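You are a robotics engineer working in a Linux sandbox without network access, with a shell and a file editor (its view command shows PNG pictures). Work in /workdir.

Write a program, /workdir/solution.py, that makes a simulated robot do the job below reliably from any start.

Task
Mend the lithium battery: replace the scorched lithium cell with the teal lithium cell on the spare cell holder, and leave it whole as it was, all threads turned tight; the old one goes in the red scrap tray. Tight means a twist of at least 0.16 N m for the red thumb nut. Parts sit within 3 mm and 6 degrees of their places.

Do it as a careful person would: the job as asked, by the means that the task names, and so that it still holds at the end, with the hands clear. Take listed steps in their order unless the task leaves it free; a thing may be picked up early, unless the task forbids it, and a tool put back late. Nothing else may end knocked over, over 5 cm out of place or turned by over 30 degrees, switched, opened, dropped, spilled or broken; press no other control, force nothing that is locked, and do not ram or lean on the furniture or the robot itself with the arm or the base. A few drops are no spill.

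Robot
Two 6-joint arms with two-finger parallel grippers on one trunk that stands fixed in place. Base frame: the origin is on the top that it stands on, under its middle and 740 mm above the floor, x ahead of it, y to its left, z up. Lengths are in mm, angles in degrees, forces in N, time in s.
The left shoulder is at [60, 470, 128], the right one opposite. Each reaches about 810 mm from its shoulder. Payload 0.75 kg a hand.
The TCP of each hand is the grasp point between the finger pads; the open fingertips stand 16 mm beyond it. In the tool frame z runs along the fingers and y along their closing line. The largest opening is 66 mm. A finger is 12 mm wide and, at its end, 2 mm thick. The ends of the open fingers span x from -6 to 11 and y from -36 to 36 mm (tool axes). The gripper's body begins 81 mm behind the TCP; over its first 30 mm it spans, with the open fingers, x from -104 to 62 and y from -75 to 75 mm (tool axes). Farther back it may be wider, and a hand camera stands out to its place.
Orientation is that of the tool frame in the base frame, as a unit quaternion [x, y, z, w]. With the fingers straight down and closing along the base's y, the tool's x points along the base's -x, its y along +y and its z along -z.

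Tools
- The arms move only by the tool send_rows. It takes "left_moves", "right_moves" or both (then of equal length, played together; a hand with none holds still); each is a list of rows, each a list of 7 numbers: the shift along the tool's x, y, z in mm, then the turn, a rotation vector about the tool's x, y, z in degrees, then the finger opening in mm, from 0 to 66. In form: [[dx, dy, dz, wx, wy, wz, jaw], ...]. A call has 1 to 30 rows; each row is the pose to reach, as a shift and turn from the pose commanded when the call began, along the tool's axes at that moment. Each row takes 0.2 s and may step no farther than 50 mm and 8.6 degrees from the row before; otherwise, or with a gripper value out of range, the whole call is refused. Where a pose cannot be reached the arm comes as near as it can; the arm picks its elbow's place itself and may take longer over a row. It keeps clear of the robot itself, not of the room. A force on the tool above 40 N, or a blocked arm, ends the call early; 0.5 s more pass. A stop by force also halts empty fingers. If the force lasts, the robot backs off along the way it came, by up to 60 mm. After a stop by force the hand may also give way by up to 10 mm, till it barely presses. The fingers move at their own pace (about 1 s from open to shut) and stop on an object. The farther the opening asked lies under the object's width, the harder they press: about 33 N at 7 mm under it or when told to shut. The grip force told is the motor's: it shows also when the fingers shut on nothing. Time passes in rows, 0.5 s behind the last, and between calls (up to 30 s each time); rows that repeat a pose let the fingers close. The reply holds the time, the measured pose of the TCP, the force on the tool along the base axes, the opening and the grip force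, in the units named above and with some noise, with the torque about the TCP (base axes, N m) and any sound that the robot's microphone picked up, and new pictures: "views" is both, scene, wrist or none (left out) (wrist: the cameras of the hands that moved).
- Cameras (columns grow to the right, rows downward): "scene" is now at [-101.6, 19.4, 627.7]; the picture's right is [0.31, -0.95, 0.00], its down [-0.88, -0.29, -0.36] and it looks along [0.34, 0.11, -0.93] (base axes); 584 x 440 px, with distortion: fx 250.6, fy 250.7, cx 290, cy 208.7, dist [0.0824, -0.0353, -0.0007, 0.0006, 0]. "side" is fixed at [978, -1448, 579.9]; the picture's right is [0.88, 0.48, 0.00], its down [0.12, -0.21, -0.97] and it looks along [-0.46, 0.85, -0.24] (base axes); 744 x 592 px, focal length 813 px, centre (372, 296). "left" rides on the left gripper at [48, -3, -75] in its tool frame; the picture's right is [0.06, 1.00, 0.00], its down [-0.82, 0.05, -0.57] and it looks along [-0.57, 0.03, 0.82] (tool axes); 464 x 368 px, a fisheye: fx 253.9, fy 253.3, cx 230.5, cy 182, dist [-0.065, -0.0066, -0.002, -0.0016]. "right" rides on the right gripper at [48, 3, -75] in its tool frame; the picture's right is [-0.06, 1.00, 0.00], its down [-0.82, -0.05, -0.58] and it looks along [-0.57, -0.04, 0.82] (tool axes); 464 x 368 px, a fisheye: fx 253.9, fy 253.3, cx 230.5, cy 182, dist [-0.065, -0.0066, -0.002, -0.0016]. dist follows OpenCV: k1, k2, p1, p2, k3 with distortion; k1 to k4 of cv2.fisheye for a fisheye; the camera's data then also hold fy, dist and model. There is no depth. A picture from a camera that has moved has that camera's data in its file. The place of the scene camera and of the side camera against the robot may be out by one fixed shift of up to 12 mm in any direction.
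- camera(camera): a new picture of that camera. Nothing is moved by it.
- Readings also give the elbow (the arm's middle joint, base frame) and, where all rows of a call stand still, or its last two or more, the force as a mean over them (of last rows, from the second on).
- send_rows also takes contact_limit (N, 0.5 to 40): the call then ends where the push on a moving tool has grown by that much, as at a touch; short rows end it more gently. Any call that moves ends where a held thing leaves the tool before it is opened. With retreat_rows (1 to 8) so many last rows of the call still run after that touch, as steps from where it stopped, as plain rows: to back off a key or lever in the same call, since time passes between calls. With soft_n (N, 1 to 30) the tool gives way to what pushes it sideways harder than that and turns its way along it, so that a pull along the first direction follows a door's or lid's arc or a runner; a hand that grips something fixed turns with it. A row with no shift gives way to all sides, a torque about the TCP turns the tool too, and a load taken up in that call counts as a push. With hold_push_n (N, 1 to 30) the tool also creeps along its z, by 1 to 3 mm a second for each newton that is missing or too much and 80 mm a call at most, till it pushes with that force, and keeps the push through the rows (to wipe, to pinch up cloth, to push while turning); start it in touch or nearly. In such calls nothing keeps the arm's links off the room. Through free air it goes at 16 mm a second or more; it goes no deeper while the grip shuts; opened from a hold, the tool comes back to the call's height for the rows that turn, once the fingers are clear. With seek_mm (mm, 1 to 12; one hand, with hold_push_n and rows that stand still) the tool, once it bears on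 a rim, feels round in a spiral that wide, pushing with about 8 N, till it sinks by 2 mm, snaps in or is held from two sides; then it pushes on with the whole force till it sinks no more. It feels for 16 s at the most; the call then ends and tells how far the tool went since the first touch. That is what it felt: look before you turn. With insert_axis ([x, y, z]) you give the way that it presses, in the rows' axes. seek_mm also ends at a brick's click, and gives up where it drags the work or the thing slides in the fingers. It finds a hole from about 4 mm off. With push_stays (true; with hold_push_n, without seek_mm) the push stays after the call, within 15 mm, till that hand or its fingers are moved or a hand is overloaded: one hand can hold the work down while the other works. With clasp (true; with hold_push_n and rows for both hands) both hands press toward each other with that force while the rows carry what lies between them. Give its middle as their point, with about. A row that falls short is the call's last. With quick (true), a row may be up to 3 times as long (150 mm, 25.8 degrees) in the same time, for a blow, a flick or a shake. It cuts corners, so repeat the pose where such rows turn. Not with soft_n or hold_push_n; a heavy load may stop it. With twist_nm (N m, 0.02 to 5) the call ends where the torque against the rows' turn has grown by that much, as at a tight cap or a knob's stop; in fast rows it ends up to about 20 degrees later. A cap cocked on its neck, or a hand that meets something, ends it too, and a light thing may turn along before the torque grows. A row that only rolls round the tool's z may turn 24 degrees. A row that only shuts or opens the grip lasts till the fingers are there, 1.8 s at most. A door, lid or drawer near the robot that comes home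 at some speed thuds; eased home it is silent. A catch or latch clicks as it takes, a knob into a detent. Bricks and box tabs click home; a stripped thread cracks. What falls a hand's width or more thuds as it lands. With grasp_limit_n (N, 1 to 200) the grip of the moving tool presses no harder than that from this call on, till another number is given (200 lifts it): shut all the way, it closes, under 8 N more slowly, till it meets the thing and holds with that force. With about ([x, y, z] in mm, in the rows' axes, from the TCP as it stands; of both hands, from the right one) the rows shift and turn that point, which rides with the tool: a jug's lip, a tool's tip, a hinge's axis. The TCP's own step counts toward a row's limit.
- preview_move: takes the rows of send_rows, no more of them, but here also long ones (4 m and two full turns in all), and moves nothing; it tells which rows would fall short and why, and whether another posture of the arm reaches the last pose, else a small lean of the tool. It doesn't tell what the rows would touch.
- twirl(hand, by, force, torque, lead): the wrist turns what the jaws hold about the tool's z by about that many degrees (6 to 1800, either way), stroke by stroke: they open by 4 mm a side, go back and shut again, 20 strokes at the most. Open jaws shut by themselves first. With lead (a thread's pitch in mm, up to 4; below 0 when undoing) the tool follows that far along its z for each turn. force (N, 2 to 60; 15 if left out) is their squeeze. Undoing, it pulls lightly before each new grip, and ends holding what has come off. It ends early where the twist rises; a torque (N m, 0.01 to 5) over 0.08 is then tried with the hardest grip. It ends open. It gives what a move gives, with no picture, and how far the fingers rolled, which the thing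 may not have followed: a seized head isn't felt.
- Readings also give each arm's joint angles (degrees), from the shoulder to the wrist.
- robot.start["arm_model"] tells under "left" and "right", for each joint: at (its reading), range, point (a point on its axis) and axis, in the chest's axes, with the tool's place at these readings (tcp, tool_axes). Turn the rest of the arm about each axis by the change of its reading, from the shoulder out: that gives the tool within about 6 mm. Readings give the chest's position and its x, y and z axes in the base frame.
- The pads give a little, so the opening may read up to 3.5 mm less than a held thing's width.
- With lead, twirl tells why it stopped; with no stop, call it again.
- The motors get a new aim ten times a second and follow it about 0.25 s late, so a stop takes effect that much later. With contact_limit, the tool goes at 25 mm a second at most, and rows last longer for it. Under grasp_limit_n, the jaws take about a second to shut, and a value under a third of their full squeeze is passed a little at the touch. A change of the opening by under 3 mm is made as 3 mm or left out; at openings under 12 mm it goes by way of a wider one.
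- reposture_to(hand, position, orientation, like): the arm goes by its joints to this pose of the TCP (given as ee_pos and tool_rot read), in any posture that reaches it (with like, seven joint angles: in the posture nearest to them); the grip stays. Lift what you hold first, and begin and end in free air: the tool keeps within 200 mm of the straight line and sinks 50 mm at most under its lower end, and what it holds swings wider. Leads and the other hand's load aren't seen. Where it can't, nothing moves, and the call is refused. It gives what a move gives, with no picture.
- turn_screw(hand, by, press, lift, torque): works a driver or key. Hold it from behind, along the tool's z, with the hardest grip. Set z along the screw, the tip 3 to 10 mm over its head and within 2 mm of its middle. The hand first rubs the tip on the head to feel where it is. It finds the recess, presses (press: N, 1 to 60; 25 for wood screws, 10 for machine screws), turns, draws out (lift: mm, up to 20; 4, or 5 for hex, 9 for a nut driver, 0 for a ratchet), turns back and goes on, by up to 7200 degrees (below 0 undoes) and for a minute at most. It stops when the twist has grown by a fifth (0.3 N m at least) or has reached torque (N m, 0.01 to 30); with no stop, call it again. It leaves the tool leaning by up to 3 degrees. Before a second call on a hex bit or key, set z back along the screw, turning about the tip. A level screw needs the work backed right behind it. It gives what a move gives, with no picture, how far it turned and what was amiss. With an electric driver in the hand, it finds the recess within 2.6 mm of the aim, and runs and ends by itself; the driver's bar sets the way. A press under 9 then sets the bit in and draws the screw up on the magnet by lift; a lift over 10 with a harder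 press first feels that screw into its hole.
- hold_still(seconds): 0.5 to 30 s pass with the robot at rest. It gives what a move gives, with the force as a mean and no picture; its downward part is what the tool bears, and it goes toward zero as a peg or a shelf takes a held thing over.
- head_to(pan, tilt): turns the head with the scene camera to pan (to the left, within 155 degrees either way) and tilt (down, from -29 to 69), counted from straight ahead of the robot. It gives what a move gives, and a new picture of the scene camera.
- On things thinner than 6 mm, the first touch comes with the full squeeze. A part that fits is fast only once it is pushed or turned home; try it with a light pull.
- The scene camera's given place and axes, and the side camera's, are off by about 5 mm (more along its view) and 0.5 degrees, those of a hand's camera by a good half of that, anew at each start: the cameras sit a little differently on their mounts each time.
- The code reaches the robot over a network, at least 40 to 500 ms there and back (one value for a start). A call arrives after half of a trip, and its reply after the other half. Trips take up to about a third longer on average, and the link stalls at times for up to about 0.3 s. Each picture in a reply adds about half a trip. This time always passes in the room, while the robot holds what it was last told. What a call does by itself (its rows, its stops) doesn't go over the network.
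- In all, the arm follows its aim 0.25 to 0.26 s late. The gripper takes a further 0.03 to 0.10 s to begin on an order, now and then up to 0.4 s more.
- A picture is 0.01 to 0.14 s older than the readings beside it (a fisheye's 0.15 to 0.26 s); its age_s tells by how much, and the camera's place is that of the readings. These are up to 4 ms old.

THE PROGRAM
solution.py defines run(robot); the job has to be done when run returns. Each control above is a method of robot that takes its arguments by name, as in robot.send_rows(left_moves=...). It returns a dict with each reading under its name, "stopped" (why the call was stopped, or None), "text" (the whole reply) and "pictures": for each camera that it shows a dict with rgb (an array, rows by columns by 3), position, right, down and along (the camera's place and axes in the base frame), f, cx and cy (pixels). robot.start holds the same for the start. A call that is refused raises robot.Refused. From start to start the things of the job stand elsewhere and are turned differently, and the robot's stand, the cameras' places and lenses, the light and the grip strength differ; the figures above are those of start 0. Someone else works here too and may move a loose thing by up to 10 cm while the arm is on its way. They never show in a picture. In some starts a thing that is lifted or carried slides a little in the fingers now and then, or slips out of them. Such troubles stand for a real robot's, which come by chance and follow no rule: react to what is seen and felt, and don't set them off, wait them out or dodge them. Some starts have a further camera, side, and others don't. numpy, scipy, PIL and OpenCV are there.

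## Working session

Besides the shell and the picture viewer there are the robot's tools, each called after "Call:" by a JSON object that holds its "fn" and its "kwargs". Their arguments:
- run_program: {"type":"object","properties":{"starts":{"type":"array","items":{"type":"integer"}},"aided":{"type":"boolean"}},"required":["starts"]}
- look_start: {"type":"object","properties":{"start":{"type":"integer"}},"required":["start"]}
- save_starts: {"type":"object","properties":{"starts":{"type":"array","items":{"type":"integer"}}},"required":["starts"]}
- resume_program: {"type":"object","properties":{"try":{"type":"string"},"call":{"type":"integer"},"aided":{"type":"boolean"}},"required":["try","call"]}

Start 0 reads:
time: 0.0
left_ee_pos: [364.5, 430.3, 285.5]
left_tool_rot: [0.0, 1.0, 0.001, -0.004]
left_wrist_force: [-0.7, -1.0, 0.3]
left_moment: [0.02, -0.02, -0.01]
left_width: 66.0
left_grip_force: 0.2
left_joint angles: [7.5, -8.7, 0.0, 88.8, -0.1, 100.5, 7.4]
left_elbow: [73.0, 468.1, 433.9]
right_ee_pos: [395.7, -469.9, 204.3]
right_tool_rot: [0.0, 1.0, -0.001, -0.006]
right_wrist_force: [-0.9, 0.9, -0.6]
right_moment: [0.03, -0.01, 0.01]
right_width: 66.0
right_grip_force: 0.0
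right_joint angles: [0.1, -3.8, 0.0, 99.0, -0.1, 85.5, 0.1]
right_elbow: [99.0, -470.0, 431.2]
chest position: [-0.2, 0.1, 128.0]
chest axes: [[1.0, 0.0, 0.0], [0.0, 1.0, 0.0], [0.0, 0.0, 1.0]]
head pan, tilt: [18.3, 68.8]
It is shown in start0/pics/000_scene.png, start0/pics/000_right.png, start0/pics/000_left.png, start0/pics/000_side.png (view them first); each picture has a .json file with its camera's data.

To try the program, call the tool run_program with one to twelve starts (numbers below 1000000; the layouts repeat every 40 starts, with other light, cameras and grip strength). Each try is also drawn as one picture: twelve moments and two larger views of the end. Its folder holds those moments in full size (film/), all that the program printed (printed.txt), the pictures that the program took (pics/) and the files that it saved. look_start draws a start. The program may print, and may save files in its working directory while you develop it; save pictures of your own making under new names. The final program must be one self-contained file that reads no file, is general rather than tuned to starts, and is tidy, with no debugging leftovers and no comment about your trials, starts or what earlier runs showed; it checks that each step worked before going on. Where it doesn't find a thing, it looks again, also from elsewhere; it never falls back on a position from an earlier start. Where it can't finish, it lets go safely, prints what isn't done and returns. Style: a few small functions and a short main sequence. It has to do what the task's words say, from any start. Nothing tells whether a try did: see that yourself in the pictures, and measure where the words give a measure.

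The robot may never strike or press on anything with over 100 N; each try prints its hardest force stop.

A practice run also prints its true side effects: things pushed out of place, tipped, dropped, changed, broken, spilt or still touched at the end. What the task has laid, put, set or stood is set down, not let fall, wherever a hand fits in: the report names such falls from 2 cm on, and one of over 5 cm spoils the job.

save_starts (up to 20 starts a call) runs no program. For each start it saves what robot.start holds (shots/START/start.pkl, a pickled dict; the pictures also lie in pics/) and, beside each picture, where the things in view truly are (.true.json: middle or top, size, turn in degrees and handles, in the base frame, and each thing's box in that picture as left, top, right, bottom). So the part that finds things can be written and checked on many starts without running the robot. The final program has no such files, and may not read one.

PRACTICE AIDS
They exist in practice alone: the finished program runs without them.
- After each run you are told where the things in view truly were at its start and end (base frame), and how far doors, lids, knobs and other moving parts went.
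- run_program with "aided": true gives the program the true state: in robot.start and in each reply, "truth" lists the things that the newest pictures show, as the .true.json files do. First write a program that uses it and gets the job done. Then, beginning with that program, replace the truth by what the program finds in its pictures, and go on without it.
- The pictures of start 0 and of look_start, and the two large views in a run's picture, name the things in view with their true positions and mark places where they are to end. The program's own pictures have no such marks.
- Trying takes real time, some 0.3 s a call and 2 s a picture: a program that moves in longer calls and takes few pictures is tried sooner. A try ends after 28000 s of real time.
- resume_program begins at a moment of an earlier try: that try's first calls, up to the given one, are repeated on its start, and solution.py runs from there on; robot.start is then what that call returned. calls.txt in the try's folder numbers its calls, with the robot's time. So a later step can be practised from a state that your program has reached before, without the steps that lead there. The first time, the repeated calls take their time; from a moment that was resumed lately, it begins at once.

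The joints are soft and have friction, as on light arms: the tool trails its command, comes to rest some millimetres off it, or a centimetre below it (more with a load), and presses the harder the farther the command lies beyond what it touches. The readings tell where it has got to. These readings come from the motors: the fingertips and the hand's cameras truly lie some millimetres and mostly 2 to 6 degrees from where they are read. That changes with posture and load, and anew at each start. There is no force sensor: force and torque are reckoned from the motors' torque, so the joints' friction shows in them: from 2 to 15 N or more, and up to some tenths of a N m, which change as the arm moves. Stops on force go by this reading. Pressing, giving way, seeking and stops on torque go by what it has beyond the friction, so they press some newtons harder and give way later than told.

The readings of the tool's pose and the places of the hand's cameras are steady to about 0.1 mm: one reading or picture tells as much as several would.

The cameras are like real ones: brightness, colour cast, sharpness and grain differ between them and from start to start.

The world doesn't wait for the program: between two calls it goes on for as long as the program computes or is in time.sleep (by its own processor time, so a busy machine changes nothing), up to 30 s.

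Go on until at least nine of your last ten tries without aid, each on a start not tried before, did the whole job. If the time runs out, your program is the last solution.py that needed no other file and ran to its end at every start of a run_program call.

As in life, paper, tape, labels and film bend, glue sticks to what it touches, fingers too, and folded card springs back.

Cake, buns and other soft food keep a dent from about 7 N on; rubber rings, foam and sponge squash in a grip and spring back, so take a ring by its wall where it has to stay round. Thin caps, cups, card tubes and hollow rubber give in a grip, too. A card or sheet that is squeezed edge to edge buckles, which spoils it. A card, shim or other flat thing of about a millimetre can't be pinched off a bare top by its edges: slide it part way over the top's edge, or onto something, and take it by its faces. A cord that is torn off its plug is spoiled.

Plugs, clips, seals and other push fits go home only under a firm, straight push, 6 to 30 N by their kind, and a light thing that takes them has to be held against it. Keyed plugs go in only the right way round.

```bash
cd /workdir; ls -laR . | head -50; cat start0/pics/*.json; nproc; free -g; python3 -c "import cv2, scipy, numpy; print(cv2.__version__, scipy.__version__, numpy.__version__)"; pip list 2>/dev/null
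```

```text
.:
total 16
drwxr-xr-x  4 agent agent 4096 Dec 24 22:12 .
drwxr-xr-x 22 root  root  4096 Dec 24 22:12 ..
drwxr-xr-x  2 agent agent 4096 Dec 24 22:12 pics
drwxr-xr-x  3 agent agent 4096 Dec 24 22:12 start0

./pics:
total 8
drwxr-xr-x 2 agent agent 4096 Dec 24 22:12 .
drwxr-xr-x 4 agent agent 4096 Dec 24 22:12 ..

./start0:
total 12
drwxr-xr-x 3 agent agent 4096 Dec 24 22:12 .
drwxr-xr-x 4 agent agent 4096 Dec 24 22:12 ..
drwxr-xr-x 2 agent agent 4096 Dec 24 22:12 pics

./start0/pics:
total 1348
drwxr-xr-x 2 agent agent   4096 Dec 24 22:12 .
drwxr-xr-x 3 agent agent   4096 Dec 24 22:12 ..
-rw-r--r-- 1 agent agent    269 Jan  1  1970 000_left.json
-rw-r--r-- 1 agent agent 206420 Jan  1  1970 000_left.png
-rw-r--r-- 1 agent agent    274 Jan  1  1970 000_right.json
-rw-r--r-- 1 agent agent 181362 Jan  1  1970 000_right.png
-rw-r--r-- 1 agent agent    271 Jan  1  1970 000_scene.json
-rw-r--r-- 1 agent agent 367367 Jan  1  1970 000_scene.png
-rw-r--r-- 1 agent agent    196 Jan  1  1970 000_side.json
-rw-r--r-- 1 agent agent 590151 Jan  1  1970 000_side.png
{"position": [318.0, 427.7, 361.4], "right": [-0.06, 0.9982, 0.0033], "down": [0.8216, 0.0474, 0.5681], "along": [0.5669, 0.0368, -0.823], "f": 253.9, "cx": 230.5, "cy": 182.0, "fy": 253.3, "dist": [-0.065, -0.0066, -0.002, -0.0016], "model": "fisheye", "age_s": 0.212}{"position": [349.2, -468.2, 280.0], "right": [0.0603, 0.9982, -0.003], "down": [0.8232, -0.0481, 0.5657], "along": [0.5646, -0.0366, -0.8246], "f": 253.9, "cx": 230.5, "cy": 182.0, "fy": 253.3, "dist": [-0.065, -0.0066, -0.002, -0.0016], "model": "fisheye", "age_s": 0.201}{"position": [-101.6, 19.4, 627.7], "right": [0.3144, -0.9493, 0.0], "down": [-0.8848, -0.293, -0.3624], "along": [0.344, 0.1139, -0.932], "f": 250.6, "cx": 290.0, "cy": 208.7, "fy":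 250.7, "dist": [0.0824, -0.0353, -0.0007, 0.0006, 0], "model": "radial", "age_s": 0.033}{"position": [978.0, -1448.0, 579.9], "right": [0.8798, 0.4754, 0.0], "down": [0.1152, -0.2132, -0.9702], "along": [-0.4612, 0.8536, -0.2423], "f": 813.3, "cx": 372.0, "cy": 296.0, "age_s": 0.041}2
               total        used        free      shared  buff/cache   available
Mem:               3           0           3           0           0           3
Swap:              0           0           0
4.12.0 1.16.1 2.3.5
```

View /workdir/start0/pics/000_scene.png

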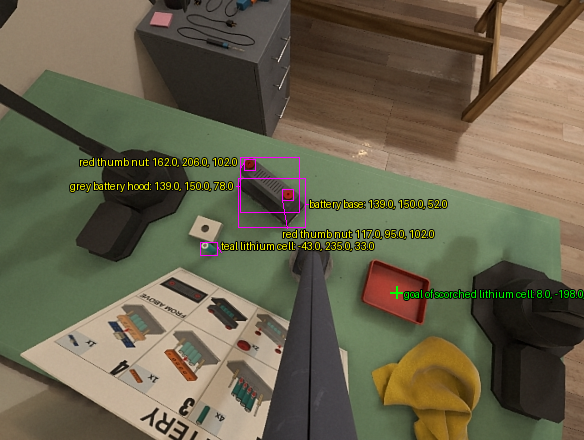

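View /workdir/start0/pics/000_right.png

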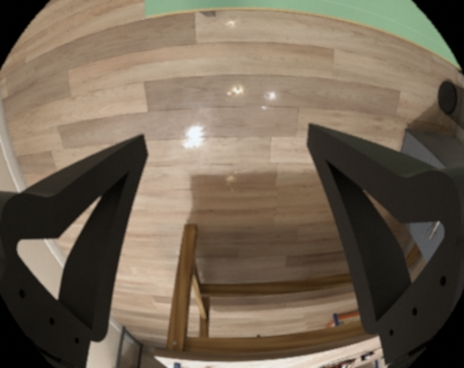

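View /workdir/start0/pics/000_left.png

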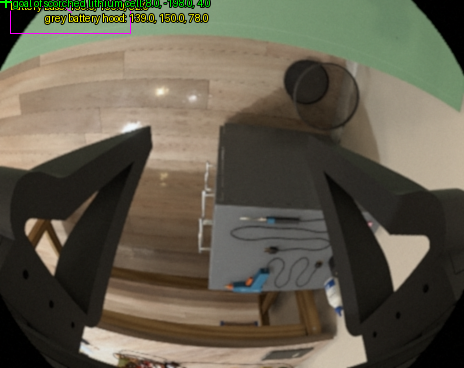

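View /workdir/start0/pics/000_side.png

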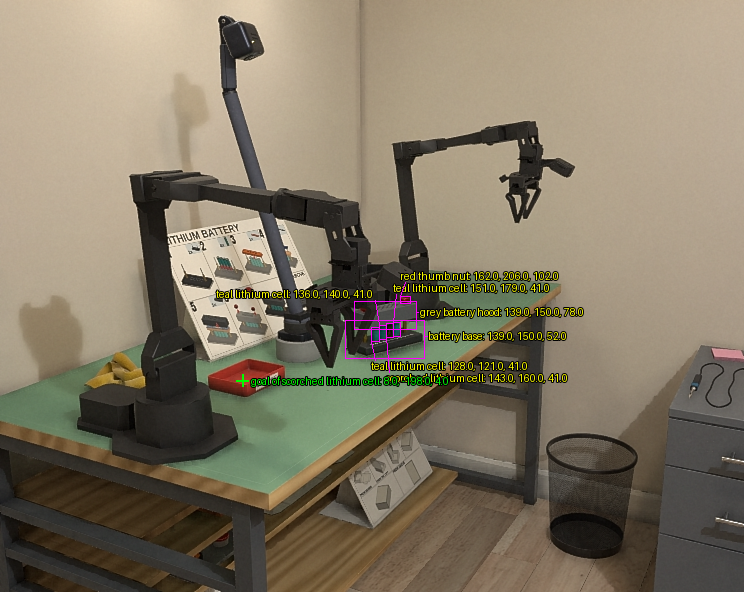

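Call:
{"fn": "save_starts", "kwargs": {"starts": [0,1,2,3,4,5,6,7,8,9,10,11,12,13,14,15,16,17,18,19]}}

```text
shots/0: start.pkl, pics/000_scene.true.json, pics/000_right.true.json, pics/000_left.true.json, pics/000_side.true.json
shots/1: start.pkl, pics/000_scene.true.json, pics/000_right.true.json, pics/000_left.true.json, pics/000_side.true.json
shots/2: start.pkl, pics/000_scene.true.json, pics/000_right.true.json, pics/000_left.true.json, pics/000_side.true.json
shots/3: start.pkl, pics/000_scene.true.json, pics/000_right.true.json, pics/000_left.true.json, pics/000_side.true.json
shots/4: start.pkl, pics/000_scene.true.json, pics/000_right.true.json, pics/000_left.true.json, pics/000_side.true.json
shots/5: start.pkl, pics/000_scene.true.json, pics/000_right.true.json, pics/000_left.true.json, pics/000_side.true.json
shots/6: start.pkl, pics/000_scene.true.json, pics/000_right.true.json, pics/000_left.true.json, pics/000_side.true.json
shots/7: start.pkl, pics/000_scene.true.json, pics/000_right.true.json, pics/000_left.true.json, pics/000_side.true.json
shots/8: start.pkl, pics/000_scene.true.json, pics/000_right.true.json, pics/000_left.true.json, pics/000_side.true.json
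shots/9: start.pkl, pics/000_scene.true.json, pics/000_right.true.json, pics/000_left.true.json, pics/000_side.true.json
shots/10: start.pkl, pics/000_scene.true.json, pics/000_right.true.json, pics/000_left.true.json, pics/000_side.true.json
shots/11: start.pkl, pics/000_scene.true.json, pics/000_right.true.json, pics/000_left.true.json, pics/000_side.true.json
shots/12: start.pkl, pics/000_scene.true.json, pics/000_right.true.json, pics/000_left.true.json, pics/000_side.true.json
shots/13: start.pkl, pics/000_scene.true.json, pics/000_right.true.json, pics/000_left.true.json, pics/000_side.true.json
shots/14: start.pkl, pics/000_scene.true.json, pics/000_right.true.json, pics/000_left.true.json, pics/000_side.true.json
shots/15: start.pkl, pics/000_scene.true.json, pics/000_right.true.json, pics/000_left.true.json, pics/000_side.true.json
shots/16: start.pkl, pics/000_scene.true.json, pics/000_right.true.json, pics/000_left.true.json, pics/000_side.true.json
shots/17: start.pkl, pics/000_scene.true.json, pics/000_right.true.json, pics/000_left.true.json, pics/000_side.true.json
shots/18: start.pkl, pics/000_scene.true.json, pics/000_right.true.json, pics/000_left.true.json, pics/000_side.true.json
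shots/19: start.pkl, pics/000_scene.true.json, pics/000_right.true.json, pics/000_left.true.json, pics/000_side.true.json
```

Call:
{"fn": "save_starts", "kwargs": {"starts": [20,21,22,23,24,25,26,27,28,29,30,31,32,33,34,35,36,37,38,39]}}

```text
shots/20: start.pkl, pics/000_scene.true.json, pics/000_right.true.json, pics/000_left.true.json, pics/000_side.true.json
shots/21: start.pkl, pics/000_scene.true.json, pics/000_right.true.json, pics/000_left.true.json, pics/000_side.true.json
shots/22: start.pkl, pics/000_scene.true.json, pics/000_right.true.json, pics/000_left.true.json, pics/000_side.true.json
shots/23: start.pkl, pics/000_scene.true.json, pics/000_right.true.json, pics/000_left.true.json, pics/000_side.true.json
shots/24: start.pkl, pics/000_scene.true.json, pics/000_right.true.json, pics/000_left.true.json, pics/000_side.true.json
shots/25: start.pkl, pics/000_scene.true.json, pics/000_right.true.json, pics/000_left.true.json, pics/000_side.true.json
shots/26: start.pkl, pics/000_scene.true.json, pics/000_right.true.json, pics/000_left.true.json, pics/000_side.true.json
shots/27: start.pkl, pics/000_scene.true.json, pics/000_right.true.json, pics/000_left.true.json, pics/000_side.true.json
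shots/28: start.pkl, pics/000_scene.true.json, pics/000_right.true.json, pics/000_left.true.json, pics/000_side.true.json
shots/29: start.pkl, pics/000_scene.true.json, pics/000_right.true.json, pics/000_left.true.json, pics/000_side.true.json
shots/30: start.pkl, pics/000_scene.true.json, pics/000_right.true.json, pics/000_left.true.json, pics/000_side.true.json
shots/31: start.pkl, pics/000_scene.true.json, pics/000_right.true.json, pics/000_left.true.json, pics/000_side.true.json
shots/32: start.pkl, pics/000_scene.true.json, pics/000_right.true.json, pics/000_left.true.json, pics/000_side.true.json
shots/33: start.pkl, pics/000_scene.true.json, pics/000_right.true.json, pics/000_left.true.json, pics/000_side.true.json
shots/34: start.pkl, pics/000_scene.true.json, pics/000_right.true.json, pics/000_left.true.json, pics/000_side.true.json
shots/35: start.pkl, pics/000_scene.true.json, pics/000_right.true.json, pics/000_left.true.json, pics/000_side.true.json
shots/36: start.pkl, pics/000_scene.true.json, pics/000_right.true.json, pics/000_left.true.json, pics/000_side.true.json
shots/37: start.pkl, pics/000_scene.true.json, pics/000_right.true.json, pics/000_left.true.json, pics/000_side.true.json
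shots/38: start.pkl, pics/000_scene.true.json, pics/000_right.true.json, pics/000_left.true.json, pics/000_side.true.json
shots/39: start.pkl, pics/000_scene.true.json, pics/000_right.true.json, pics/000_left.true.json, pics/000_side.true.json
```

```bash
cd /workdir; ls shots/0/pics; cat shots/0/pics/*.true.json; python3 -c "
import pickle
s=pickle.load(open('shots/0/start.pkl','rb'))
for k,v in s.items():
    if k=='pictures':
        for c,p in v.items(): print(c,{a:(b.shape if a=='rgb' else b) for a,b in p.items()})
    else: print(k,':',v)
"
```

```text
000_left.json
000_left.png
000_left.true.json
000_right.json
000_right.png
000_right.true.json
000_scene.json
000_scene.png
000_scene.true.json
000_side.json
000_side.png
000_side.true.json
{"time_s": 0.0, "things": [{"name": "battery base", "centre": [139.0, 150.0, 52.0], "size": [174.0, 74.0, 104.0], "yaw": 68.0, "tilt": 0, "foot_top_z": [0.0, 104.0], "box": [10, -60, 130, 33]}, {"name": "teal lithium cell", "centre": [128.0, 121.0, 41.0], "size": [18.0, 18.0, 65.0], "yaw": 68.0, "tilt": 0, "foot_top_z": [8.0, 73.0]}, {"name": "teal lithium cell", "centre": [136.0, 140.0, 41.0], "size": [18.0, 18.0, 65.0], "yaw": 68.0, "tilt": 0, "foot_top_z": [8.0, 73.0]}, {"name": "teal lithium cell", "centre": [-43.0, 235.0, 33.0], "size": [18.0, 18.0, 65.0], "yaw": 146.0, "tilt": 0, "foot_top_z": [0.0, 65.0]}, {"name": "teal lithium cell", "centre": [151.0, 179.0, 41.0], "size": [18.0, 18.0, 65.0], "yaw": 68.0, "tilt": 0, "foot_top_z": [8.0, 73.0]}, {"name": "grey battery hood", "centre": [139.0, 150.0, 78.0], "size": [154.0, 42.0, 36.0], "yaw": 68.0, "tilt": 0, "foot_top_z": [60.0, 96.0], "box": [45, -48, 98, -9]}, {"name": "red thumb nut", "centre": [117.0, 95.0, 102.0], "size": [24.0, 24.0, 13.0], "yaw": 68.0, "tilt": 0, "foot_top_z":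 [96.0, 109.0]}, {"name": "red thumb nut", "centre": [162.0, 206.0, 102.0], "size": [24.0, 24.0, 13.0], "yaw": 68.0, "tilt": 0, "foot_top_z": [96.0, 109.0]}, {"name": "scorched lithium cell", "centre": [143.0, 160.0, 41.0], "size": [18.0, 18.0, 65.0], "yaw": 68.0, "tilt": 0, "foot_top_z": [8.0, 73.0]}, {"name": "red scrap tray", "top": [8.0, -198.0, 4.0], "size": [124.0, 94.0], "yaw": 88.0}]}{"time_s": 0.0, "things": [{"name": "battery base", "centre": [139.0, 150.0, 52.0], "size": [174.0, 74.0, 104.0], "yaw": 68.0, "tilt": 0, "foot_top_z": [0.0, 104.0]}, {"name": "teal lithium cell", "centre": [128.0, 121.0, 41.0], "size": [18.0, 18.0, 65.0], "yaw": 68.0, "tilt": 0, "foot_top_z": [8.0, 73.0]}, {"name": "teal lithium cell", "centre": [136.0, 140.0, 41.0], "size": [18.0, 18.0, 65.0], "yaw": 68.0, "tilt": 0, "foot_top_z": [8.0, 73.0]}, {"name": "teal lithium cell", "centre": [-43.0, 235.0, 33.0], "size": [18.0, 18.0, 65.0], "yaw": 146.0, "tilt": 0, "foot_top_z": [0.0, 65.0]}, {"name": "teal lithium cell", "centre": [151.0, 179.0, 41.0], "size": [18.0, 18.0, 65.0], "yaw": 68.0, "tilt": 0, "foot_top_z": [8.0, 73.0]}, {"name": "grey battery hood", "centre": [139.0, 150.0, 78.0], "size": [154.0, 42.0, 36.0], "yaw": 68.0, "tilt": 0, "foot_top_z": [60.0, 96.0]}, {"name": "red thumb nut", "centre": [117.0, 95.0, 102.0], "size": [24.0, 24.0, 13.0], "yaw": 68.0, "tilt": 0, "foot_top_z": [96.0, 109.0]}, {"name": "red thumb nut", "centre": [162.0, 206.0, 102.0], "size": [24.0, 24.0, 13.0], "yaw": 68.0, "tilt": 0, "foot_top_z": [96.0, 109.0]}, {"name": "scorched lithium cell", "centre": [143.0, 160.0, 41.0], "size": [18.0, 18.0, 65.0], "yaw": 68.0, "tilt": 0, "foot_top_z": [8.0, 73.0]}, {"name": "red scrap tray", "top": [8.0, -198.0, 4.0], "size": [124.0, 94.0], "yaw": 88.0}]}{"time_s":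 0.0, "things": [{"name": "battery base", "centre": [139.0, 150.0, 52.0], "size": [174.0, 74.0, 104.0], "yaw": 68.0, "tilt": 0, "foot_top_z": [0.0, 104.0], "box": [238, 178, 305, 227]}, {"name": "teal lithium cell", "centre": [128.0, 121.0, 41.0], "size": [18.0, 18.0, 65.0], "yaw": 68.0, "tilt": 0, "foot_top_z": [8.0, 73.0]}, {"name": "teal lithium cell", "centre": [136.0, 140.0, 41.0], "size": [18.0, 18.0, 65.0], "yaw": 68.0, "tilt": 0, "foot_top_z": [8.0, 73.0]}, {"name": "teal lithium cell", "centre": [-43.0, 235.0, 33.0], "size": [18.0, 18.0, 65.0], "yaw": 146.0, "tilt": 0, "foot_top_z": [0.0, 65.0], "box": [200, 242, 217, 255]}, {"name": "teal lithium cell", "centre": [151.0, 179.0, 41.0], "size": [18.0, 18.0, 65.0], "yaw": 68.0, "tilt": 0, "foot_top_z": [8.0, 73.0]}, {"name": "grey battery hood", "centre": [139.0, 150.0, 78.0], "size": [154.0, 42.0, 36.0], "yaw": 68.0, "tilt": 0, "foot_top_z": [60.0, 96.0], "box": [240, 157, 299, 212]}, {"name": "red thumb nut", "centre": [117.0, 95.0, 102.0], "size": [24.0, 24.0, 13.0], "yaw": 68.0, "tilt": 0, "foot_top_z": [96.0, 109.0], "box": [282, 189, 293, 200]}, {"name": "red thumb nut", "centre": [162.0, 206.0, 102.0], "size": [24.0, 24.0, 13.0], "yaw": 68.0, "tilt": 0, "foot_top_z": [96.0, 109.0], "box": [244, 159, 255, 170]}, {"name": "scorched lithium cell", "centre": [143.0, 160.0, 41.0], "size": [18.0, 18.0, 65.0], "yaw": 68.0, "tilt": 0, "foot_top_z": [8.0, 73.0]}, {"name": "red scrap tray", "top": [8.0, -198.0, 4.0], "size": [124.0, 94.0], "yaw": 88.0}]}{"time_s": 0.0, "things": [{"name": "battery base", "centre": [139.0, 150.0, 52.0], "size": [174.0, 74.0, 104.0], "yaw": 68.0, "tilt": 0, "foot_top_z": [0.0, 104.0], "box": [345, 320, 424, 358]}, {"name": "teal lithium cell", "centre": [128.0, 121.0, 41.0], "size": [18.0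, 18.0, 65.0], "yaw": 68.0, "tilt": 0, "foot_top_z": [8.0, 73.0], "box": [371, 327, 379, 341]}, {"name": "teal lithium cell", "centre": [136.0, 140.0, 41.0], "size": [18.0, 18.0, 65.0], "yaw": 68.0, "tilt": 0, "foot_top_z": [8.0, 73.0], "box": [379, 325, 386, 339]}, {"name": "teal lithium cell", "centre": [-43.0, 235.0, 33.0], "size": [18.0, 18.0, 65.0], "yaw": 146.0, "tilt": 0, "foot_top_z": [0.0, 65.0]}, {"name": "teal lithium cell", "centre": [151.0, 179.0, 41.0], "size": [18.0, 18.0, 65.0], "yaw": 68.0, "tilt": 0, "foot_top_z": [8.0, 73.0], "box": [393, 322, 400, 336]}, {"name": "grey battery hood", "centre": [139.0, 150.0, 78.0], "size": [154.0, 42.0, 36.0], "yaw": 68.0, "tilt": 0, "foot_top_z": [60.0, 96.0], "box": [354, 301, 416, 329]}, {"name": "red thumb nut", "centre": [117.0, 95.0, 102.0], "size": [24.0, 24.0, 13.0], "yaw": 68.0, "tilt": 0, "foot_top_z": [96.0, 109.0]}, {"name": "red thumb nut", "centre": [162.0, 206.0, 102.0], "size": [24.0, 24.0, 13.0], "yaw": 68.0, "tilt": 0, "foot_top_z": [96.0, 109.0], "box": [400, 296, 410, 303]}, {"name": "scorched lithium cell", "centre": [143.0, 160.0, 41.0], "size": [18.0, 18.0, 65.0], "yaw": 68.0, "tilt": 0, "foot_top_z": [8.0, 73.0], "box": [386, 323, 393, 337]}, {"name": "red scrap tray", "top": [8.0, -198.0, 4.0], "size": [124.0, 94.0], "yaw": 88.0}]}stopped : None
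text : time: 0.0
left_ee_pos: [364.5, 430.3, 285.5]
left_tool_rot: [0.0, 1.0, 0.001, -0.004]
left_wrist_force: [-0.7, -1.0, 0.3]
left_moment: [0.02, -0.02, -0.01]
left_width: 66.0
left_grip_force: 0.2
left_joint angles: [7.5, -8.7, 0.0, 88.8, -0.1, 100.5, 7.4]
left_elbow: [73.0, 468.1, 433.9]
right_ee_pos: [395.7, -469.9, 204.3]
right_tool_rot: [0.0, 1.0, -0.001, -0.006]
right_wrist_force: [-0.9, 0.9, -0.6]
right_moment: [0.03, -0.01, 0.01]
right_width: 66.0
right_grip_force: 0.0
right_joint angles: [0.1, -3.8, 0.0, 99.0, -0.1, 85.5, 0.1]
right_elbow: [99.0, -470.0, 431.2]
chest position: [-0.2, 0.1, 128.0]
chest axes: [[1.0, 0.0, 0.0], [0.0, 1.0, 0.0], [0.0, 0.0, 1.0]]
head pan, tilt: [18.3, 68.8]
time : 0.0
left_ee_pos : [364.5, 430.3, 285.5]
left_tool_rot : [0.0, 1.0, 0.001, -0.004]
left_wrist_force : [-0.7, -1.0, 0.3]
left_moment : [0.02, -0.02, -0.01]
left_width : 66.0
left_grip_force : 0.2
left_joint angles : [7.5, -8.7, 0.0, 88.8, -0.1, 100.5, 7.4]
left_elbow : [73.0, 468.1, 433.9]
right_ee_pos : [395.7, -469.9, 204.3]
right_tool_rot : [0.0, 1.0, -0.001, -0.006]
right_wrist_force : [-0.9, 0.9, -0.6]
right_moment : [0.03, -0.01, 0.01]
right_width : 66.0
right_grip_force : 0.0
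right_joint angles : [0.1, -3.8, 0.0, 99.0, -0.1, 85.5, 0.1]
right_elbow : [99.0, -470.0, 431.2]
chest position : [-0.2, 0.1, 128.0]
chest axes : [[1.0, 0.0, 0.0], [0.0, 1.0, 0.0], [0.0, 0.0, 1.0]]
head pan, tilt : [18.3, 68.8]
scene {'position': array([-101.6,   19.4,  627.7]), 'right': array([ 0.3144, -0.9493,  0.    ]), 'down': array([-0.8848, -0.293 , -0.3624]), 'along': array([ 0.344 ,  0.1139, -0.932 ]), 'f': 250.6, 'cx': 290.0, 'cy': 208.7, 'fy': 250.7, 'dist': array([ 0.0824, -0.0353, -0.0007,  0.0006,  0.    ]), 'model': 'radial', 'age_s': 0.033, 'rgb': (440, 584, 3)}
right {'position': array([ 349.2, -468.2,  280. ]), 'right': array([ 0.0603,  0.9982, -0.003 ]), 'down': array([ 0.8232, -0.0481,  0.5657]), 'along': array([ 0.5646, -0.0366, -0.8246]), 'f': 253.9, 'cx': 230.5, 'cy': 182.0, 'fy': 253.3, 'dist': array([-0.065 , -0.0066, -0.002 , -0.0016]), 'model': 'fisheye', 'age_s': 0.201, 'rgb': (368, 464, 3)}
left {'position': array([318. , 427.7, 361.4]), 'right': array([-0.06  ,  0.9982,  0.0033]), 'down': array([0.8216, 0.0474, 0.5681]), 'along': array([ 0.5669,  0.0368, -0.823 ]), 'f': 253.9, 'cx': 230.5, 'cy': 182.0, 'fy': 253.3, 'dist': array([-0.065 , -0.0066, -0.002 , -0.0016]), 'model': 'fisheye', 'age_s': 0.212, 'rgb': (368, 464, 3)}
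side {'position': array([  978. , -1448. ,   579.9]), 'right': array([0.8798, 0.4754, 0.    ]), 'down': array([ 0.1152, -0.2132, -0.9702]), 'along': array([-0.4612,  0.8536, -0.2423]), 'f': 813.3, 'cx': 372.0, 'cy': 296.0, 'age_s': 0.041, 'rgb': (592, 744, 3)}
arm_model : {'left': {'at': [7.47, -8.71, 0.0, 88.8, -0.06, 100.47, 7.42], 'range': [[-175.0, 175.0], [-104.0, 70.0], [0.0, 0.0], [2.0, 178.0], [-175.0, 175.0], [-105.0, 126.0], [-175.0, 175.0]], 'point': [[60.0, 470.0, -48.0], [60.0, 470.0, 0.0], [60.0, 470.0, 0.0], [73.3, 468.3, 305.6], [268.7, 442.7, 340.0], [366.3, 429.9, 357.2], [365.3, 430.1, 252.5]], 'axis': [[0.0, 0.0, -1.0], [0.13, 0.9915, 0.0], [0.0, 0.0, 0.0], [0.13, 0.9915, 0.0], [-0.9767, 0.128, -0.1721], [0.1298, 0.9915, 0.001], [0.0095, -0.0022, 1.0]], 'slides': [False, False, False, False, False, False, False], 'tcp': [364.5, 430.3, 157.5], 'tool_axes': [[-1.0, -0.0001, 0.0087], [-0.0001, 1.0, 0.0022], [-0.0087, 0.0022, -1.0]]}, 'right': {'at': [0.1, -3.82, 0.0, 99.03, -0.15, 85.49, 0.1], 'range': [[-175.0, 175.0], [-104.0, 70.0], [0.0, 0.0], [2.0, 178.0], [-175.0, 175.0], [-105.0, 126.0], [-175.0, 175.0]], 'point': [[60.0, -470.0, -48.0], [60.0, -470.0, 0.0], [60.0, -470.0, 0.0], [99.5, -469.9, 303.3], [298.6, -469.6, 285.1], [398.2, -469.4, 276.0], [396.9, -469.7, 171.3]], 'axis': [[0.0, 0.0, 1.0], [-0.0018, 1.0, 0.0], [0.0, 0.0, 0.0], [-0.0018, 1.0, 0.0], [0.9959, 0.0017, -0.091], [-0.002, 1.0, -0.0025], [-0.0123, -0.0026, -0.9999]], 'slides': [False, False, False, False, False, False, False], 'tcp': [395.8, -469.9, 76.3], 'tool_axes': [[-0.9999, 0.0006, 0.0115], [0.0006, 1.0, -0.0026], [-0.0115, -0.0026, -0.9999]]}}
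```

```bash
cd /workdir; mkdir -p v; cat > showtruth.py <<'E'
import json,pickle,numpy as np
for s in range(40):
    t=json.load(open(f'shots/{s}/pics/000_scene.true.json'))['things']
    st=pickle.load(open(f'shots/{s}/start.pkl','rb'))
    print('---',s,list(st['pictures']),st['head pan, tilt'],st['pictures']['scene']['position'],st['left_ee_pos'],st['right_ee_pos'],st['chest position'])
    for o in t: print('   ',o['name'],o.get('centre',o.get('top')),o['size'],o['yaw'],o.get('foot_top_z'), 'box' in o)
E
python3 showtruth.py | head -150
python3 - <<'E'
import pickle,cv2,numpy as np
s=pickle.load(open('/workdir/shots/0/start.pkl','rb'))
a=s['pictures']['scene']['rgb'][260:440,10:360]
cv2.imwrite('/workdir/v/a.png',cv2.resize(a[::-1,::-1,::-1],None,fx=4,fy=4,interpolation=cv2.INTER_CUBIC))
a=s['pictures']['side']['rgb'][200:400,160:460]
cv2.imwrite('/workdir/v/b.png',cv2.resize(a[:,:,::-1],None,fx=4,fy=4,interpolation=cv2.INTER_CUBIC))
E
```

```text
--- 0 ['scene', 'right', 'left', 'side'] [18.3, 68.8] [-101.6   19.4  627.7] [364.5, 430.3, 285.5] [395.7, -469.9, 204.3] [-0.2, 0.1, 128.0]
    battery base [139.0, 150.0, 52.0] [174.0, 74.0, 104.0] 68.0 [0.0, 104.0] True
    teal lithium cell [128.0, 121.0, 41.0] [18.0, 18.0, 65.0] 68.0 [8.0, 73.0] False
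    teal lithium cell [136.0, 140.0, 41.0] [18.0, 18.0, 65.0] 68.0 [8.0, 73.0] False
    teal lithium cell [-43.0, 235.0, 33.0] [18.0, 18.0, 65.0] 146.0 [0.0, 65.0] True
    teal lithium cell [151.0, 179.0, 41.0] [18.0, 18.0, 65.0] 68.0 [8.0, 73.0] False
    grey battery hood [139.0, 150.0, 78.0] [154.0, 42.0, 36.0] 68.0 [60.0, 96.0] True
    red thumb nut [117.0, 95.0, 102.0] [24.0, 24.0, 13.0] 68.0 [96.0, 109.0] True
    red thumb nut [162.0, 206.0, 102.0] [24.0, 24.0, 13.0] 68.0 [96.0, 109.0] True
    scorched lithium cell [143.0, 160.0, 41.0] [18.0, 18.0, 65.0] 68.0 [8.0, 73.0] False
    red scrap tray [8.0, -198.0, 4.0] [124.0, 94.0] 88.0 None False
--- 1 ['scene', 'right', 'left', 'side'] [-9.6, 62.4] [-90.  -11.9 635. ] [286.0, 49.0, 271.9] [306.8, -177.7, 289.6] [-0.1, 0.0, 128.0]
    battery base [266.0, -79.0, 52.0] [174.0, 74.0, 104.0] -112.0 [0.0, 104.0] True
    teal lithium cell [278.0, -49.0, 41.0] [18.0, 18.0, 65.0] -112.0 [8.0, 73.0] True
    teal lithium cell [270.0, -69.0, 41.0] [18.0, 18.0, 65.0] -112.0 [8.0, 73.0] True
    teal lithium cell [233.0, -273.0, 33.0] [18.0, 18.0, 65.0] 140.0 [0.0, 65.0] True
    teal lithium cell [255.0, -108.0, 41.0] [18.0, 18.0, 65.0] -112.0 [8.0, 73.0] True
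    grey battery hood [266.0, -79.0, 78.0] [154.0, 42.0, 36.0] -112.0 [60.0, 96.0] True
    red thumb nut [288.0, -23.0, 102.0] [24.0, 24.0, 13.0] -112.0 [96.0, 109.0] True
    red thumb nut [244.0, -134.0, 102.0] [24.0, 24.0, 13.0] -112.0 [96.0, 109.0] True
    scorched lithium cell [263.0, -88.0, 41.0] [18.0, 18.0, 65.0] -112.0 [8.0, 73.0] True
    red scrap tray [241.0, 162.0, 4.0] [124.0, 94.0] -81.0 None False
    battery leaflet [459.0, -59.0, 133.0] [420.0, 193.0, 265.0] -88.0 [0.0, 265.0] True
    spare cell holder [293.0, -240.0, 11.0] [64.0, 52.0, 22.0] -96.0 [0.0, 22.0] True
    red scrap tray [241.0, 162.0, 14.0] [130.0, 100.0, 28.0] -81.0 [0.0, 28.0] TrueTraceback (most recent call last):
  File "/workdir/showtruth.py", line 6, in <module>
    for o in t: print('   ',o['name'],o.get('centre',o.get('top')),o['size'],o['yaw'],o.get('foot_top_z'), 'box' in o)
                                                                   ~^^^^^^^^
KeyError: 'size'
```

View /workdir/v/a.png

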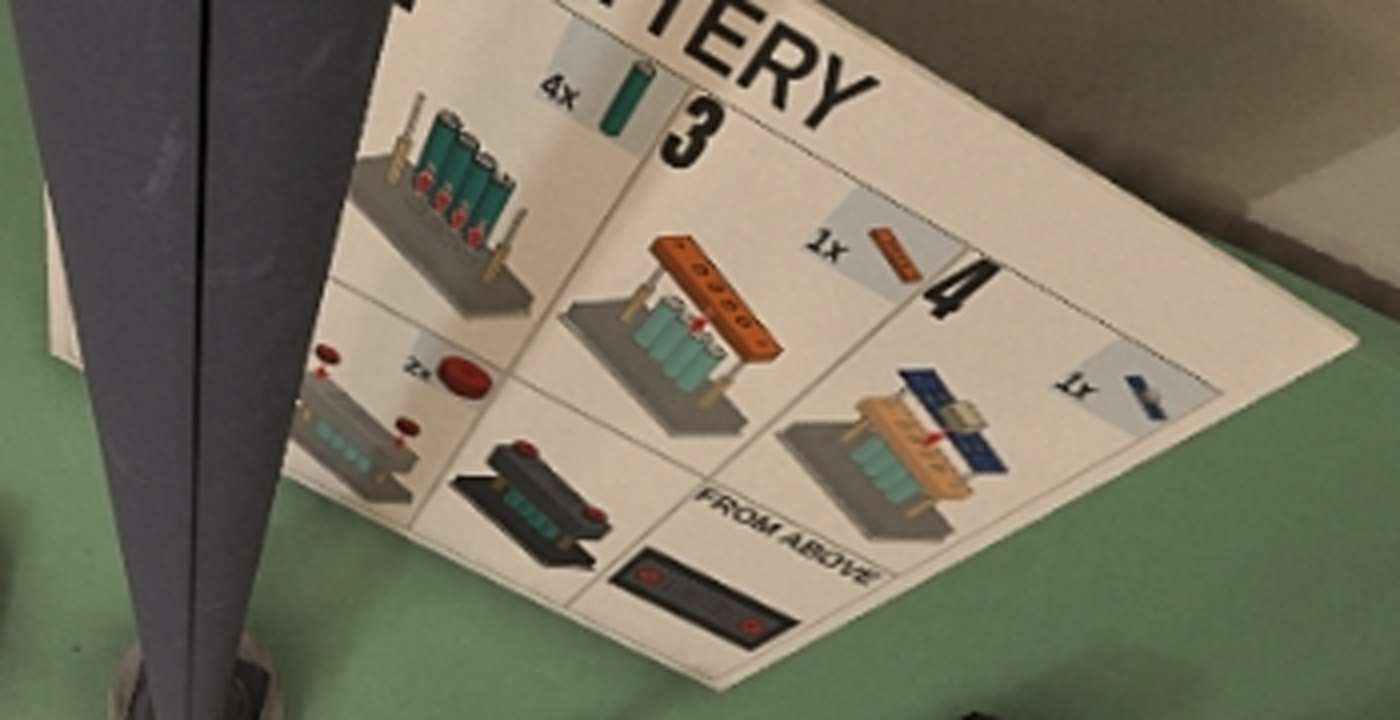

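View /workdir/v/b.png

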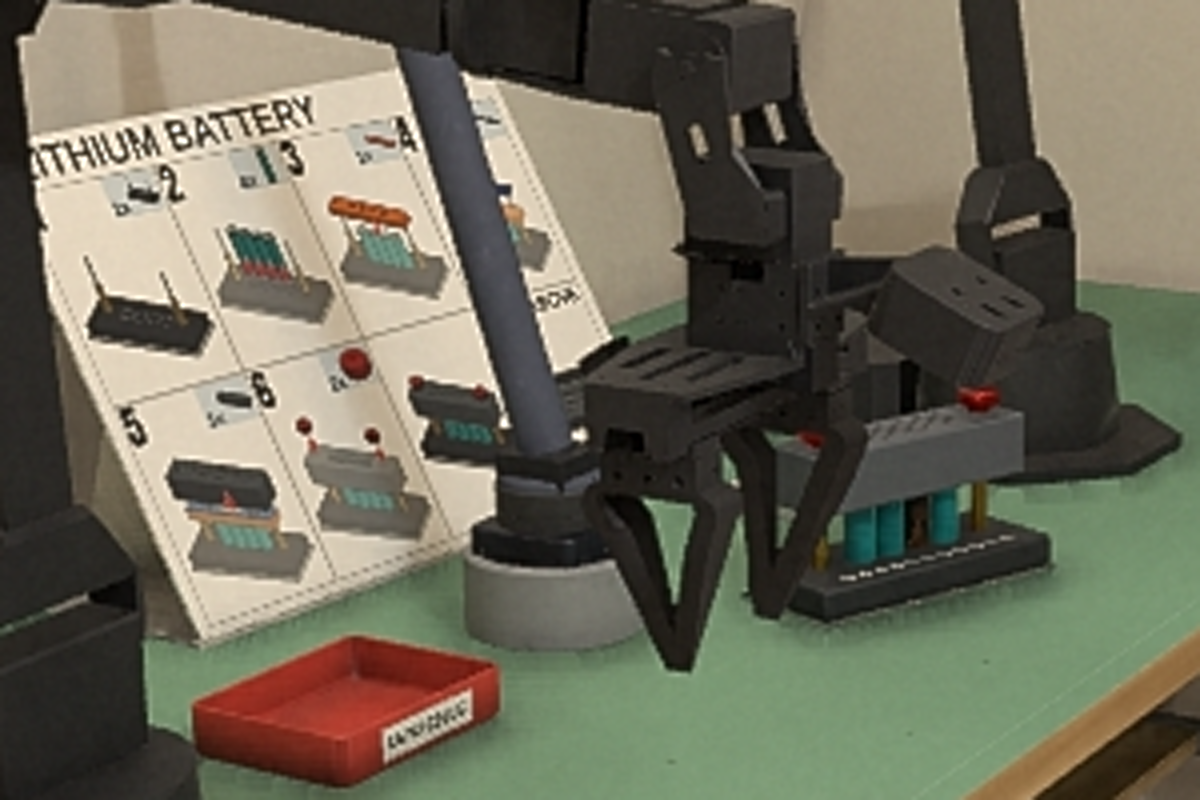

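```bash
cd /workdir; python3 -c "
import json
t=json.load(open('shots/1/pics/000_scene.true.json'))['things']
for o in t: print(o)
"; cat > showtruth.py <<'E'
import json,pickle,numpy as np
names=set()
for s in range(40):
    st=pickle.load(open(f'shots/{s}/start.pkl','rb'))
    T={}
    for c in st['pictures']:
        for o in json.load(open(f'shots/{s}/pics/000_{c}.true.json'))['things']:
            p=o.get('centre',o.get('top'))
            T[(o['name'],tuple(p) if p else None)]=o
            names.add((o['name'],tuple(o.get('size',[]))))
    def f(n,cond=lambda o:True):
        return [(k[1][:2],o.get('yaw')) for k,o in T.items() if k[0]==n and k[1] and cond(o)]
    b=f('battery base')[0]; sc=f('scorched lithium cell')
    u=np.array([np.cos(np.radians(b[1])),np.sin(np.radians(b[1]))])
    print(s,'side' in st['pictures'],'bat',b,'sc',[round((np.array(x[0])-b[0])@u) for x in sc],'spare',f('teal lithium cell',lambda o:o['foot_top_z'][0]!=8 ),[o['foot_top_z'] for k,o in T.items() if k[0]=='teal lithium cell' and o['foot_top_z'][0]!=8],'hold',f('spare cell holder'),'tray',f('red scrap tray')[0],'leaf',f('battery leaflet'),'sh',st['arm_model']['left']['point'][0],st['arm_model']['right']['point'][0])
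for n in sorted(names): print(n)
E
python3 showtruth.py | sed 's/\.0//g'
```

```text
{'name': 'battery base', 'centre': [266.0, -79.0, 52.0], 'size': [174.0, 74.0, 104.0], 'yaw': -112.0, 'tilt': 0, 'foot_top_z': [0.0, 104.0], 'box': [257, 177, 329, 215]}
{'name': 'teal lithium cell', 'centre': [278.0, -49.0, 41.0], 'size': [18.0, 18.0, 65.0], 'yaw': -112.0, 'tilt': 0, 'foot_top_z': [8.0, 73.0], 'box': [278, 189, 285, 193]}
{'name': 'teal lithium cell', 'centre': [270.0, -69.0, 41.0], 'size': [18.0, 18.0, 65.0], 'yaw': -112.0, 'tilt': 0, 'foot_top_z': [8.0, 73.0], 'box': [286, 190, 293, 195]}
{'name': 'teal lithium cell', 'centre': [233.0, -273.0, 33.0], 'size': [18.0, 18.0, 65.0], 'yaw': 140.0, 'tilt': 0, 'foot_top_z': [0.0, 65.0], 'box': [365, 180, 379, 200]}
{'name': 'teal lithium cell', 'centre': [255.0, -108.0, 41.0], 'size': [18.0, 18.0, 65.0], 'yaw': -112.0, 'tilt': 0, 'foot_top_z': [8.0, 73.0], 'box': [302, 193, 309, 197]}
{'name': 'grey battery hood', 'centre': [266.0, -79.0, 78.0], 'size': [154.0, 42.0, 36.0], 'yaw': -112.0, 'tilt': 0, 'foot_top_z': [60.0, 96.0], 'box': [260, 163, 328, 196]}
{'name': 'red thumb nut', 'centre': [288.0, -23.0, 102.0], 'size': [24.0, 24.0, 13.0], 'yaw': -112.0, 'tilt': 0, 'foot_top_z': [96.0, 109.0], 'box': [263, 164, 274, 175]}
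{'name': 'red thumb nut', 'centre': [244.0, -134.0, 102.0], 'size': [24.0, 24.0, 13.0], 'yaw': -112.0, 'tilt': 0, 'foot_top_z': [96.0, 109.0], 'box': [314, 173, 325, 184]}
{'name': 'scorched lithium cell', 'centre': [263.0, -88.0, 41.0], 'size': [18.0, 18.0, 65.0], 'yaw': -112.0, 'tilt': 0, 'foot_top_z': [8.0, 73.0], 'box': [294, 191, 301, 196]}
{'name': 'red scrap tray', 'top': [241.0, 162.0, 4.0], 'size': [124.0, 94.0], 'yaw': -81.0}
{'name': 'battery leaflet', 'centre': [459.0, -59.0, 133.0], 'size': [420.0, 193.0, 265.0], 'yaw': -88.0, 'tilt': 0, 'foot_top_z': [0.0, 265.0], 'box': [175, 28, 359, 180]}
{'name': 'spare cell holder', 'centre': [293.0, -240.0, 11.0], 'size': [64.0, 52.0, 22.0], 'yaw': -96.0, 'tilt': 0, 'foot_top_z': [0.0, 22.0], 'box': [338, 167, 366, 188]}
{'name': 'red scrap tray', 'centre': [241.0, 162.0, 14.0], 'size': [130.0, 100.0, 28.0], 'yaw': -81.0, 'tilt': 0, 'foot_top_z': [0.0, 28.0], 'box': [167, 190, 230, 244]}
{'name': 'yellow polishing cloth', 'centre': [423.0, 310.0, 18.0], 'corners': [[304.0, 307.0, 16.0], [414.0, 185.0, 1.0], [524.0, 334.0, 3.0], [486.0, 382.0, 14.0]], 'top_z': 63.0, 'own_corners': [[497.0, 290.0, 1.0], [512.0, 374.0, 7.0], [339.0, 288.0, 1.0], [414.0, 185.0, 1.0]], 'lies_open': 0.29, 'box': [107, 132, 191, 205]}
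0 True bat ((139, 150), 68) sc [11] spare [((-43, 235), 146)] [[0, 65]] hold [] tray ((8, -198), 88) leaf [] sh [60, 470, -48] [60, -470, -48]
1 True bat ((266, -79), -112) sc [9] spare [((233, -273), 140)] [[0, 65]] hold [((293, -240), -96)] tray ((241, 162), -81) leaf [((459, -59), -88)] sh [60, 470, -48] [60, -470, -48]
2 True bat ((164, 17), -137) sc [11] spare [((230, -263), -94)] [[4, 69]] hold [((230, -263), -94)] tray ((194, 197), -93) leaf [((393, -133), -93)] sh [60, 470, -48] [60, -470, -48]
3 True bat ((188, -25), -49) sc [11] spare [((243, -268), -115)] [[0, 65]] hold [((268, -192), -97)] tray ((261, 230), -80) leaf [((433, -78), -97)] sh [60, 470, -48] [60, -470, -48]
4 True bat ((236, -119), -124) sc [11] spare [((188, -240), -177)] [[0, 65]] hold [((229, -309), -97)] tray ((196, 200), -85) leaf [((463, -55), -89)] sh [60, 470, -48] [60, -470, -48]
5 True bat ((270, 138), -74) sc [10] spare [((337, -74), -15)] [[0, 65]] hold [((280, -140), -106)] tray ((249, 348), -78) leaf [((490, 42), -94)] sh [60, 470, -48] [60, -470, -48]
6 True bat ((201, 75), -65) sc [10] spare [((218, -169), 142)] [[0, 65]] hold [] tray ((210, 366), -94) leaf [((411, 28), -87)] sh [60, 470, -48] [60, -470, -48]
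7 True bat ((184, 53), -125) sc [11] spare [((252, -259), -100)] [[4, 69]] hold [((252, -259), -100)] tray ((240, 270), -90) leaf [((432, 8), -85)] sh [60, 470, -48] [60, -470, -48]
8 True bat ((229, 29), -49) sc [11] spare [((162, -230), -143)] [[0, 65]] hold [((225, -256), -115)] tray ((195, 208), -92) leaf [((453, -51), -89)] sh [60, 470, -48] [60, -470, -48]
9 True bat ((257, 90), -43) sc [11] spare [((211, -175), 108)] [[0, 65]] hold [((264, -125), -92)] tray ((271, 272), -88) leaf [] sh [60, 470, -48] [60, -470, -48]
10 True bat ((240, -50), -57) sc [11] spare [((223, -314), 178)] [[0, 18]] hold [((220, -241), -91)] tray ((191, 199), -109) leaf [((445, -133), -93)] sh [60, 470, -48] [60, -470, -48]
11 True bat ((177, 66), -143) sc [11] spare [((207, -78), 175)] [[0, 65]] hold [((259, -151), -86)] tray ((274, 335), -104) leaf [] sh [60, 470, -48] [60, -470, -48]
12 True bat ((140, 20), 111) sc [11] spare [((-29, 221), 78)] [[4, 69]] hold [] tray ((8, -194), 102) leaf [] sh [60, 470, -48] [60, -470, -48]
13 True bat ((149, 75), -128) sc [11] spare [((252, -136), -83)] [[0, 65]] hold [((270, -214), -76)] tray ((251, 279), -112) leaf [((484, 20), -99)] sh [60, 470, -48] [60, -470, -48]
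14 True bat ((64, -180), -142) sc [11] spare [((205, -316), -94)] [[4, 69]] hold [((205, -316), -94)] tray ((190, 220), -90) leaf [((397, -80), -103)] sh [60, 470, -48] [60, -470, -48]
15 True bat ((170, 43), -111) sc [10] spare [((221, -124), -146)] [[0, 65]] hold [((203, -192), -95)] tray ((193, 309), -90) leaf [((380, 45), -94)] sh [60, 470, -48] [60, -470, -48]
16 True bat ((192, 38), -41) sc [11] spare [((286, -207), -107)] [[4, 69]] hold [((286, -207), -107)] tray ((263, 237), -78) leaf [((505, -60), -87)] sh [60, 470, -48] [60, -470, -48]
17 True bat ((194, -17), -111) sc [11] spare [((165, -270), -71)] [[-3, 21]] hold [((232, -283), -87)] tray ((194, 170), -105) leaf [((425, -171), -88)] sh [60, 470, -48] [60, -470, -48]
18 True bat ((229, 8), -94) sc [10] spare [((165, -230), -152)] [[0, 65]] hold [((235, -267), -79)] tray ((200, 204), -91) leaf [((436, -106), -88)] sh [60, 470, -48] [60, -470, -48]
19 True bat ((131, 55), -91) sc [11] spare [((216, -260), 153)] [[0, 65]] hold [((214, -197), -93)] tray ((201, 264), -86) leaf [] sh [60, 470, -48] [60, -470, -48]
20 True bat ((144, -8), -117) sc [10] spare [((224, -352), 21)] [[-3, 21]] hold [((207, -279), -94)] tray ((200, 179), -76) leaf [((361, -172), -86)] sh [60, 470, -48] [60, -470, -48]
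21 True bat ((145, 4), -97) sc [11] spare [((289, -201), -75)] [[0, 65]] hold [((261, -240), -73)] tray ((248, 213), -100) leaf [((437, -65), -92)] sh [60, 470, -48] [60, -470, -48]
22 True bat ((262, 71), -74) sc [10] spare [((271, -123), -78)] [[4, 69]] hold [((271, -123), -78)] tray ((273, 291), -97) leaf [((440, -16), -91)] sh [60, 470, -48] [60, -470, -48]
23 True bat ((126, 151), 63) sc [11] spare [((-40, 300), -14)] [[0, 65]] hold [] tray ((0, -163), 124) leaf [] sh [60, 470, -48] [60, -470, -48]
24 True bat ((135, -34), 104) sc [10] spare [((-43, 237), -120)] [[0, 65]] hold [] tray ((0, -165), 82) leaf [] sh [60, 470, -48] [60, -470, -48]
25 True bat ((192, -96), -41) sc [11] spare [((206, -249), -85)] [[4, 69]] hold [((206, -249), -85)] tray ((224, 193), -84) leaf [((419, -77), -87)] sh [60, 470, -48] [60, -470, -48]
26 True bat ((293, -73), -125) sc [10] spare [((268, -245), -88)] [[4, 69]] hold [((268, -245), -88)] tray ((277, 186), -94) leaf [((499, -144), -88)] sh [60, 470, -48] [60, -470, -48]
27 True bat ((159, 13), -118) sc [10] spare [((202, -209), -94)] [[4, 69]] hold [((202, -209), -94)] tray ((195, 320), -89) leaf [((357, -77), -92)] sh [60, 470, -48] [60, -470, -48]
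28 True bat ((159, -72), -31) sc [11] spare [((208, -249), 144)] [[0, 65]] hold [((250, -220), -90)] tray ((265, 213), -96) leaf [((413, -95), -84)] sh [60, 470, -48] [60, -470, -48]
29 True bat ((125, 47), -111) sc [10] spare [((287, -243), -109)] [[4, 69]] hold [((287, -243), -109)] tray ((242, 297), -88) leaf [] sh [60, 470, -48] [60, -470, -48]
30 True bat ((133, 182), 45) sc [11] spare [((-3, 256), 91)] [[4, 69]] hold [] tray ((8, -267), 84) leaf [] sh [60, 470, -48] [60, -470, -48]
31 True bat ((154, 49), -34) sc [11] spare [((261, -171), 118)] [[0, 65]] hold [((282, -255), -82)] tray ((241, 231), -77) leaf [((454, 10), -91)] sh [60, 470, -48] [60, -470, -48]
32 True bat ((187, -12), -113) sc [11] spare [((213, -193), -79)] [[4, 69]] hold [((213, -193), -79)] tray ((201, 320), -89) leaf [((371, 13), -89)] sh [60, 470, -48] [60, -470, -48]
33 True bat ((181, 62), -146) sc [10] spare [((271, -170), -136)] [[0, 65]] hold [((283, -237), -82)] tray ((261, 232), -103) leaf [((473, 14), -93)] sh [60, 470, -48] [60, -470, -48]
34 True bat ((204, 27), -124) sc [10] spare [((163, -270), 41)] [[0, 65]] hold [((238, -248), -72)] tray ((194, 254), -93) leaf [((458, -58), -90)] sh [60, 470, -48] [60, -470, -48]
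35 True bat ((255, -25), -92) sc [11] spare [((283, -173), -148)] [[0, 65]] hold [((254, -244), -121)] tray ((276, 221), -87) leaf [((469, -114), -99)] sh [60, 470, -48] [60, -470, -48]
36 True bat ((200, -38), -69) sc [11] spare [((212, -288), 92)] [[0, 65]] hold [((261, -262), -92)] tray ((251, 167), -86) leaf [((460, -123), -84)] sh [60, 470, -48] [60, -470, -48]
37 True bat ((188, 37), -55) sc [11] spare [((242, -129), 93)] [[0, 65]] hold [((222, -192), -75)] tray ((213, 289), -78) leaf [((404, 63), -86)] sh [60, 470, -48] [60, -470, -48]
38 True bat ((142, -76), -105) sc [10] spare [((269, -265), 154)] [[0, 65]] hold [((256, -216), -101)] tray ((242, 250), -85) leaf [((416, -32), -91)] sh [60, 470, -48] [60, -470, -48]
39 True bat ((180, 34), -129) sc [10] spare [((163, -241), 26)] [[0, 65]] hold [((227, -295), -87)] tray ((196, 219), -95) leaf [((447, -81), -93)] sh [60, 470, -48] [60, -470, -48]
('battery base', (174, 74, 104))
('battery leaflet', (420, 193, 265))
('grey battery hood', (154, 42, 36))
('red scrap tray', (124, 94))
('red scrap tray', (130, 100, 28))
('red thumb nut', (24, 24, 13))
('scorched lithium cell', (18, 18, 65))
('spare cell holder', (64, 52, 22))
('teal lithium cell', (18, 18, 65))
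('yellow polishing cloth', ())
```

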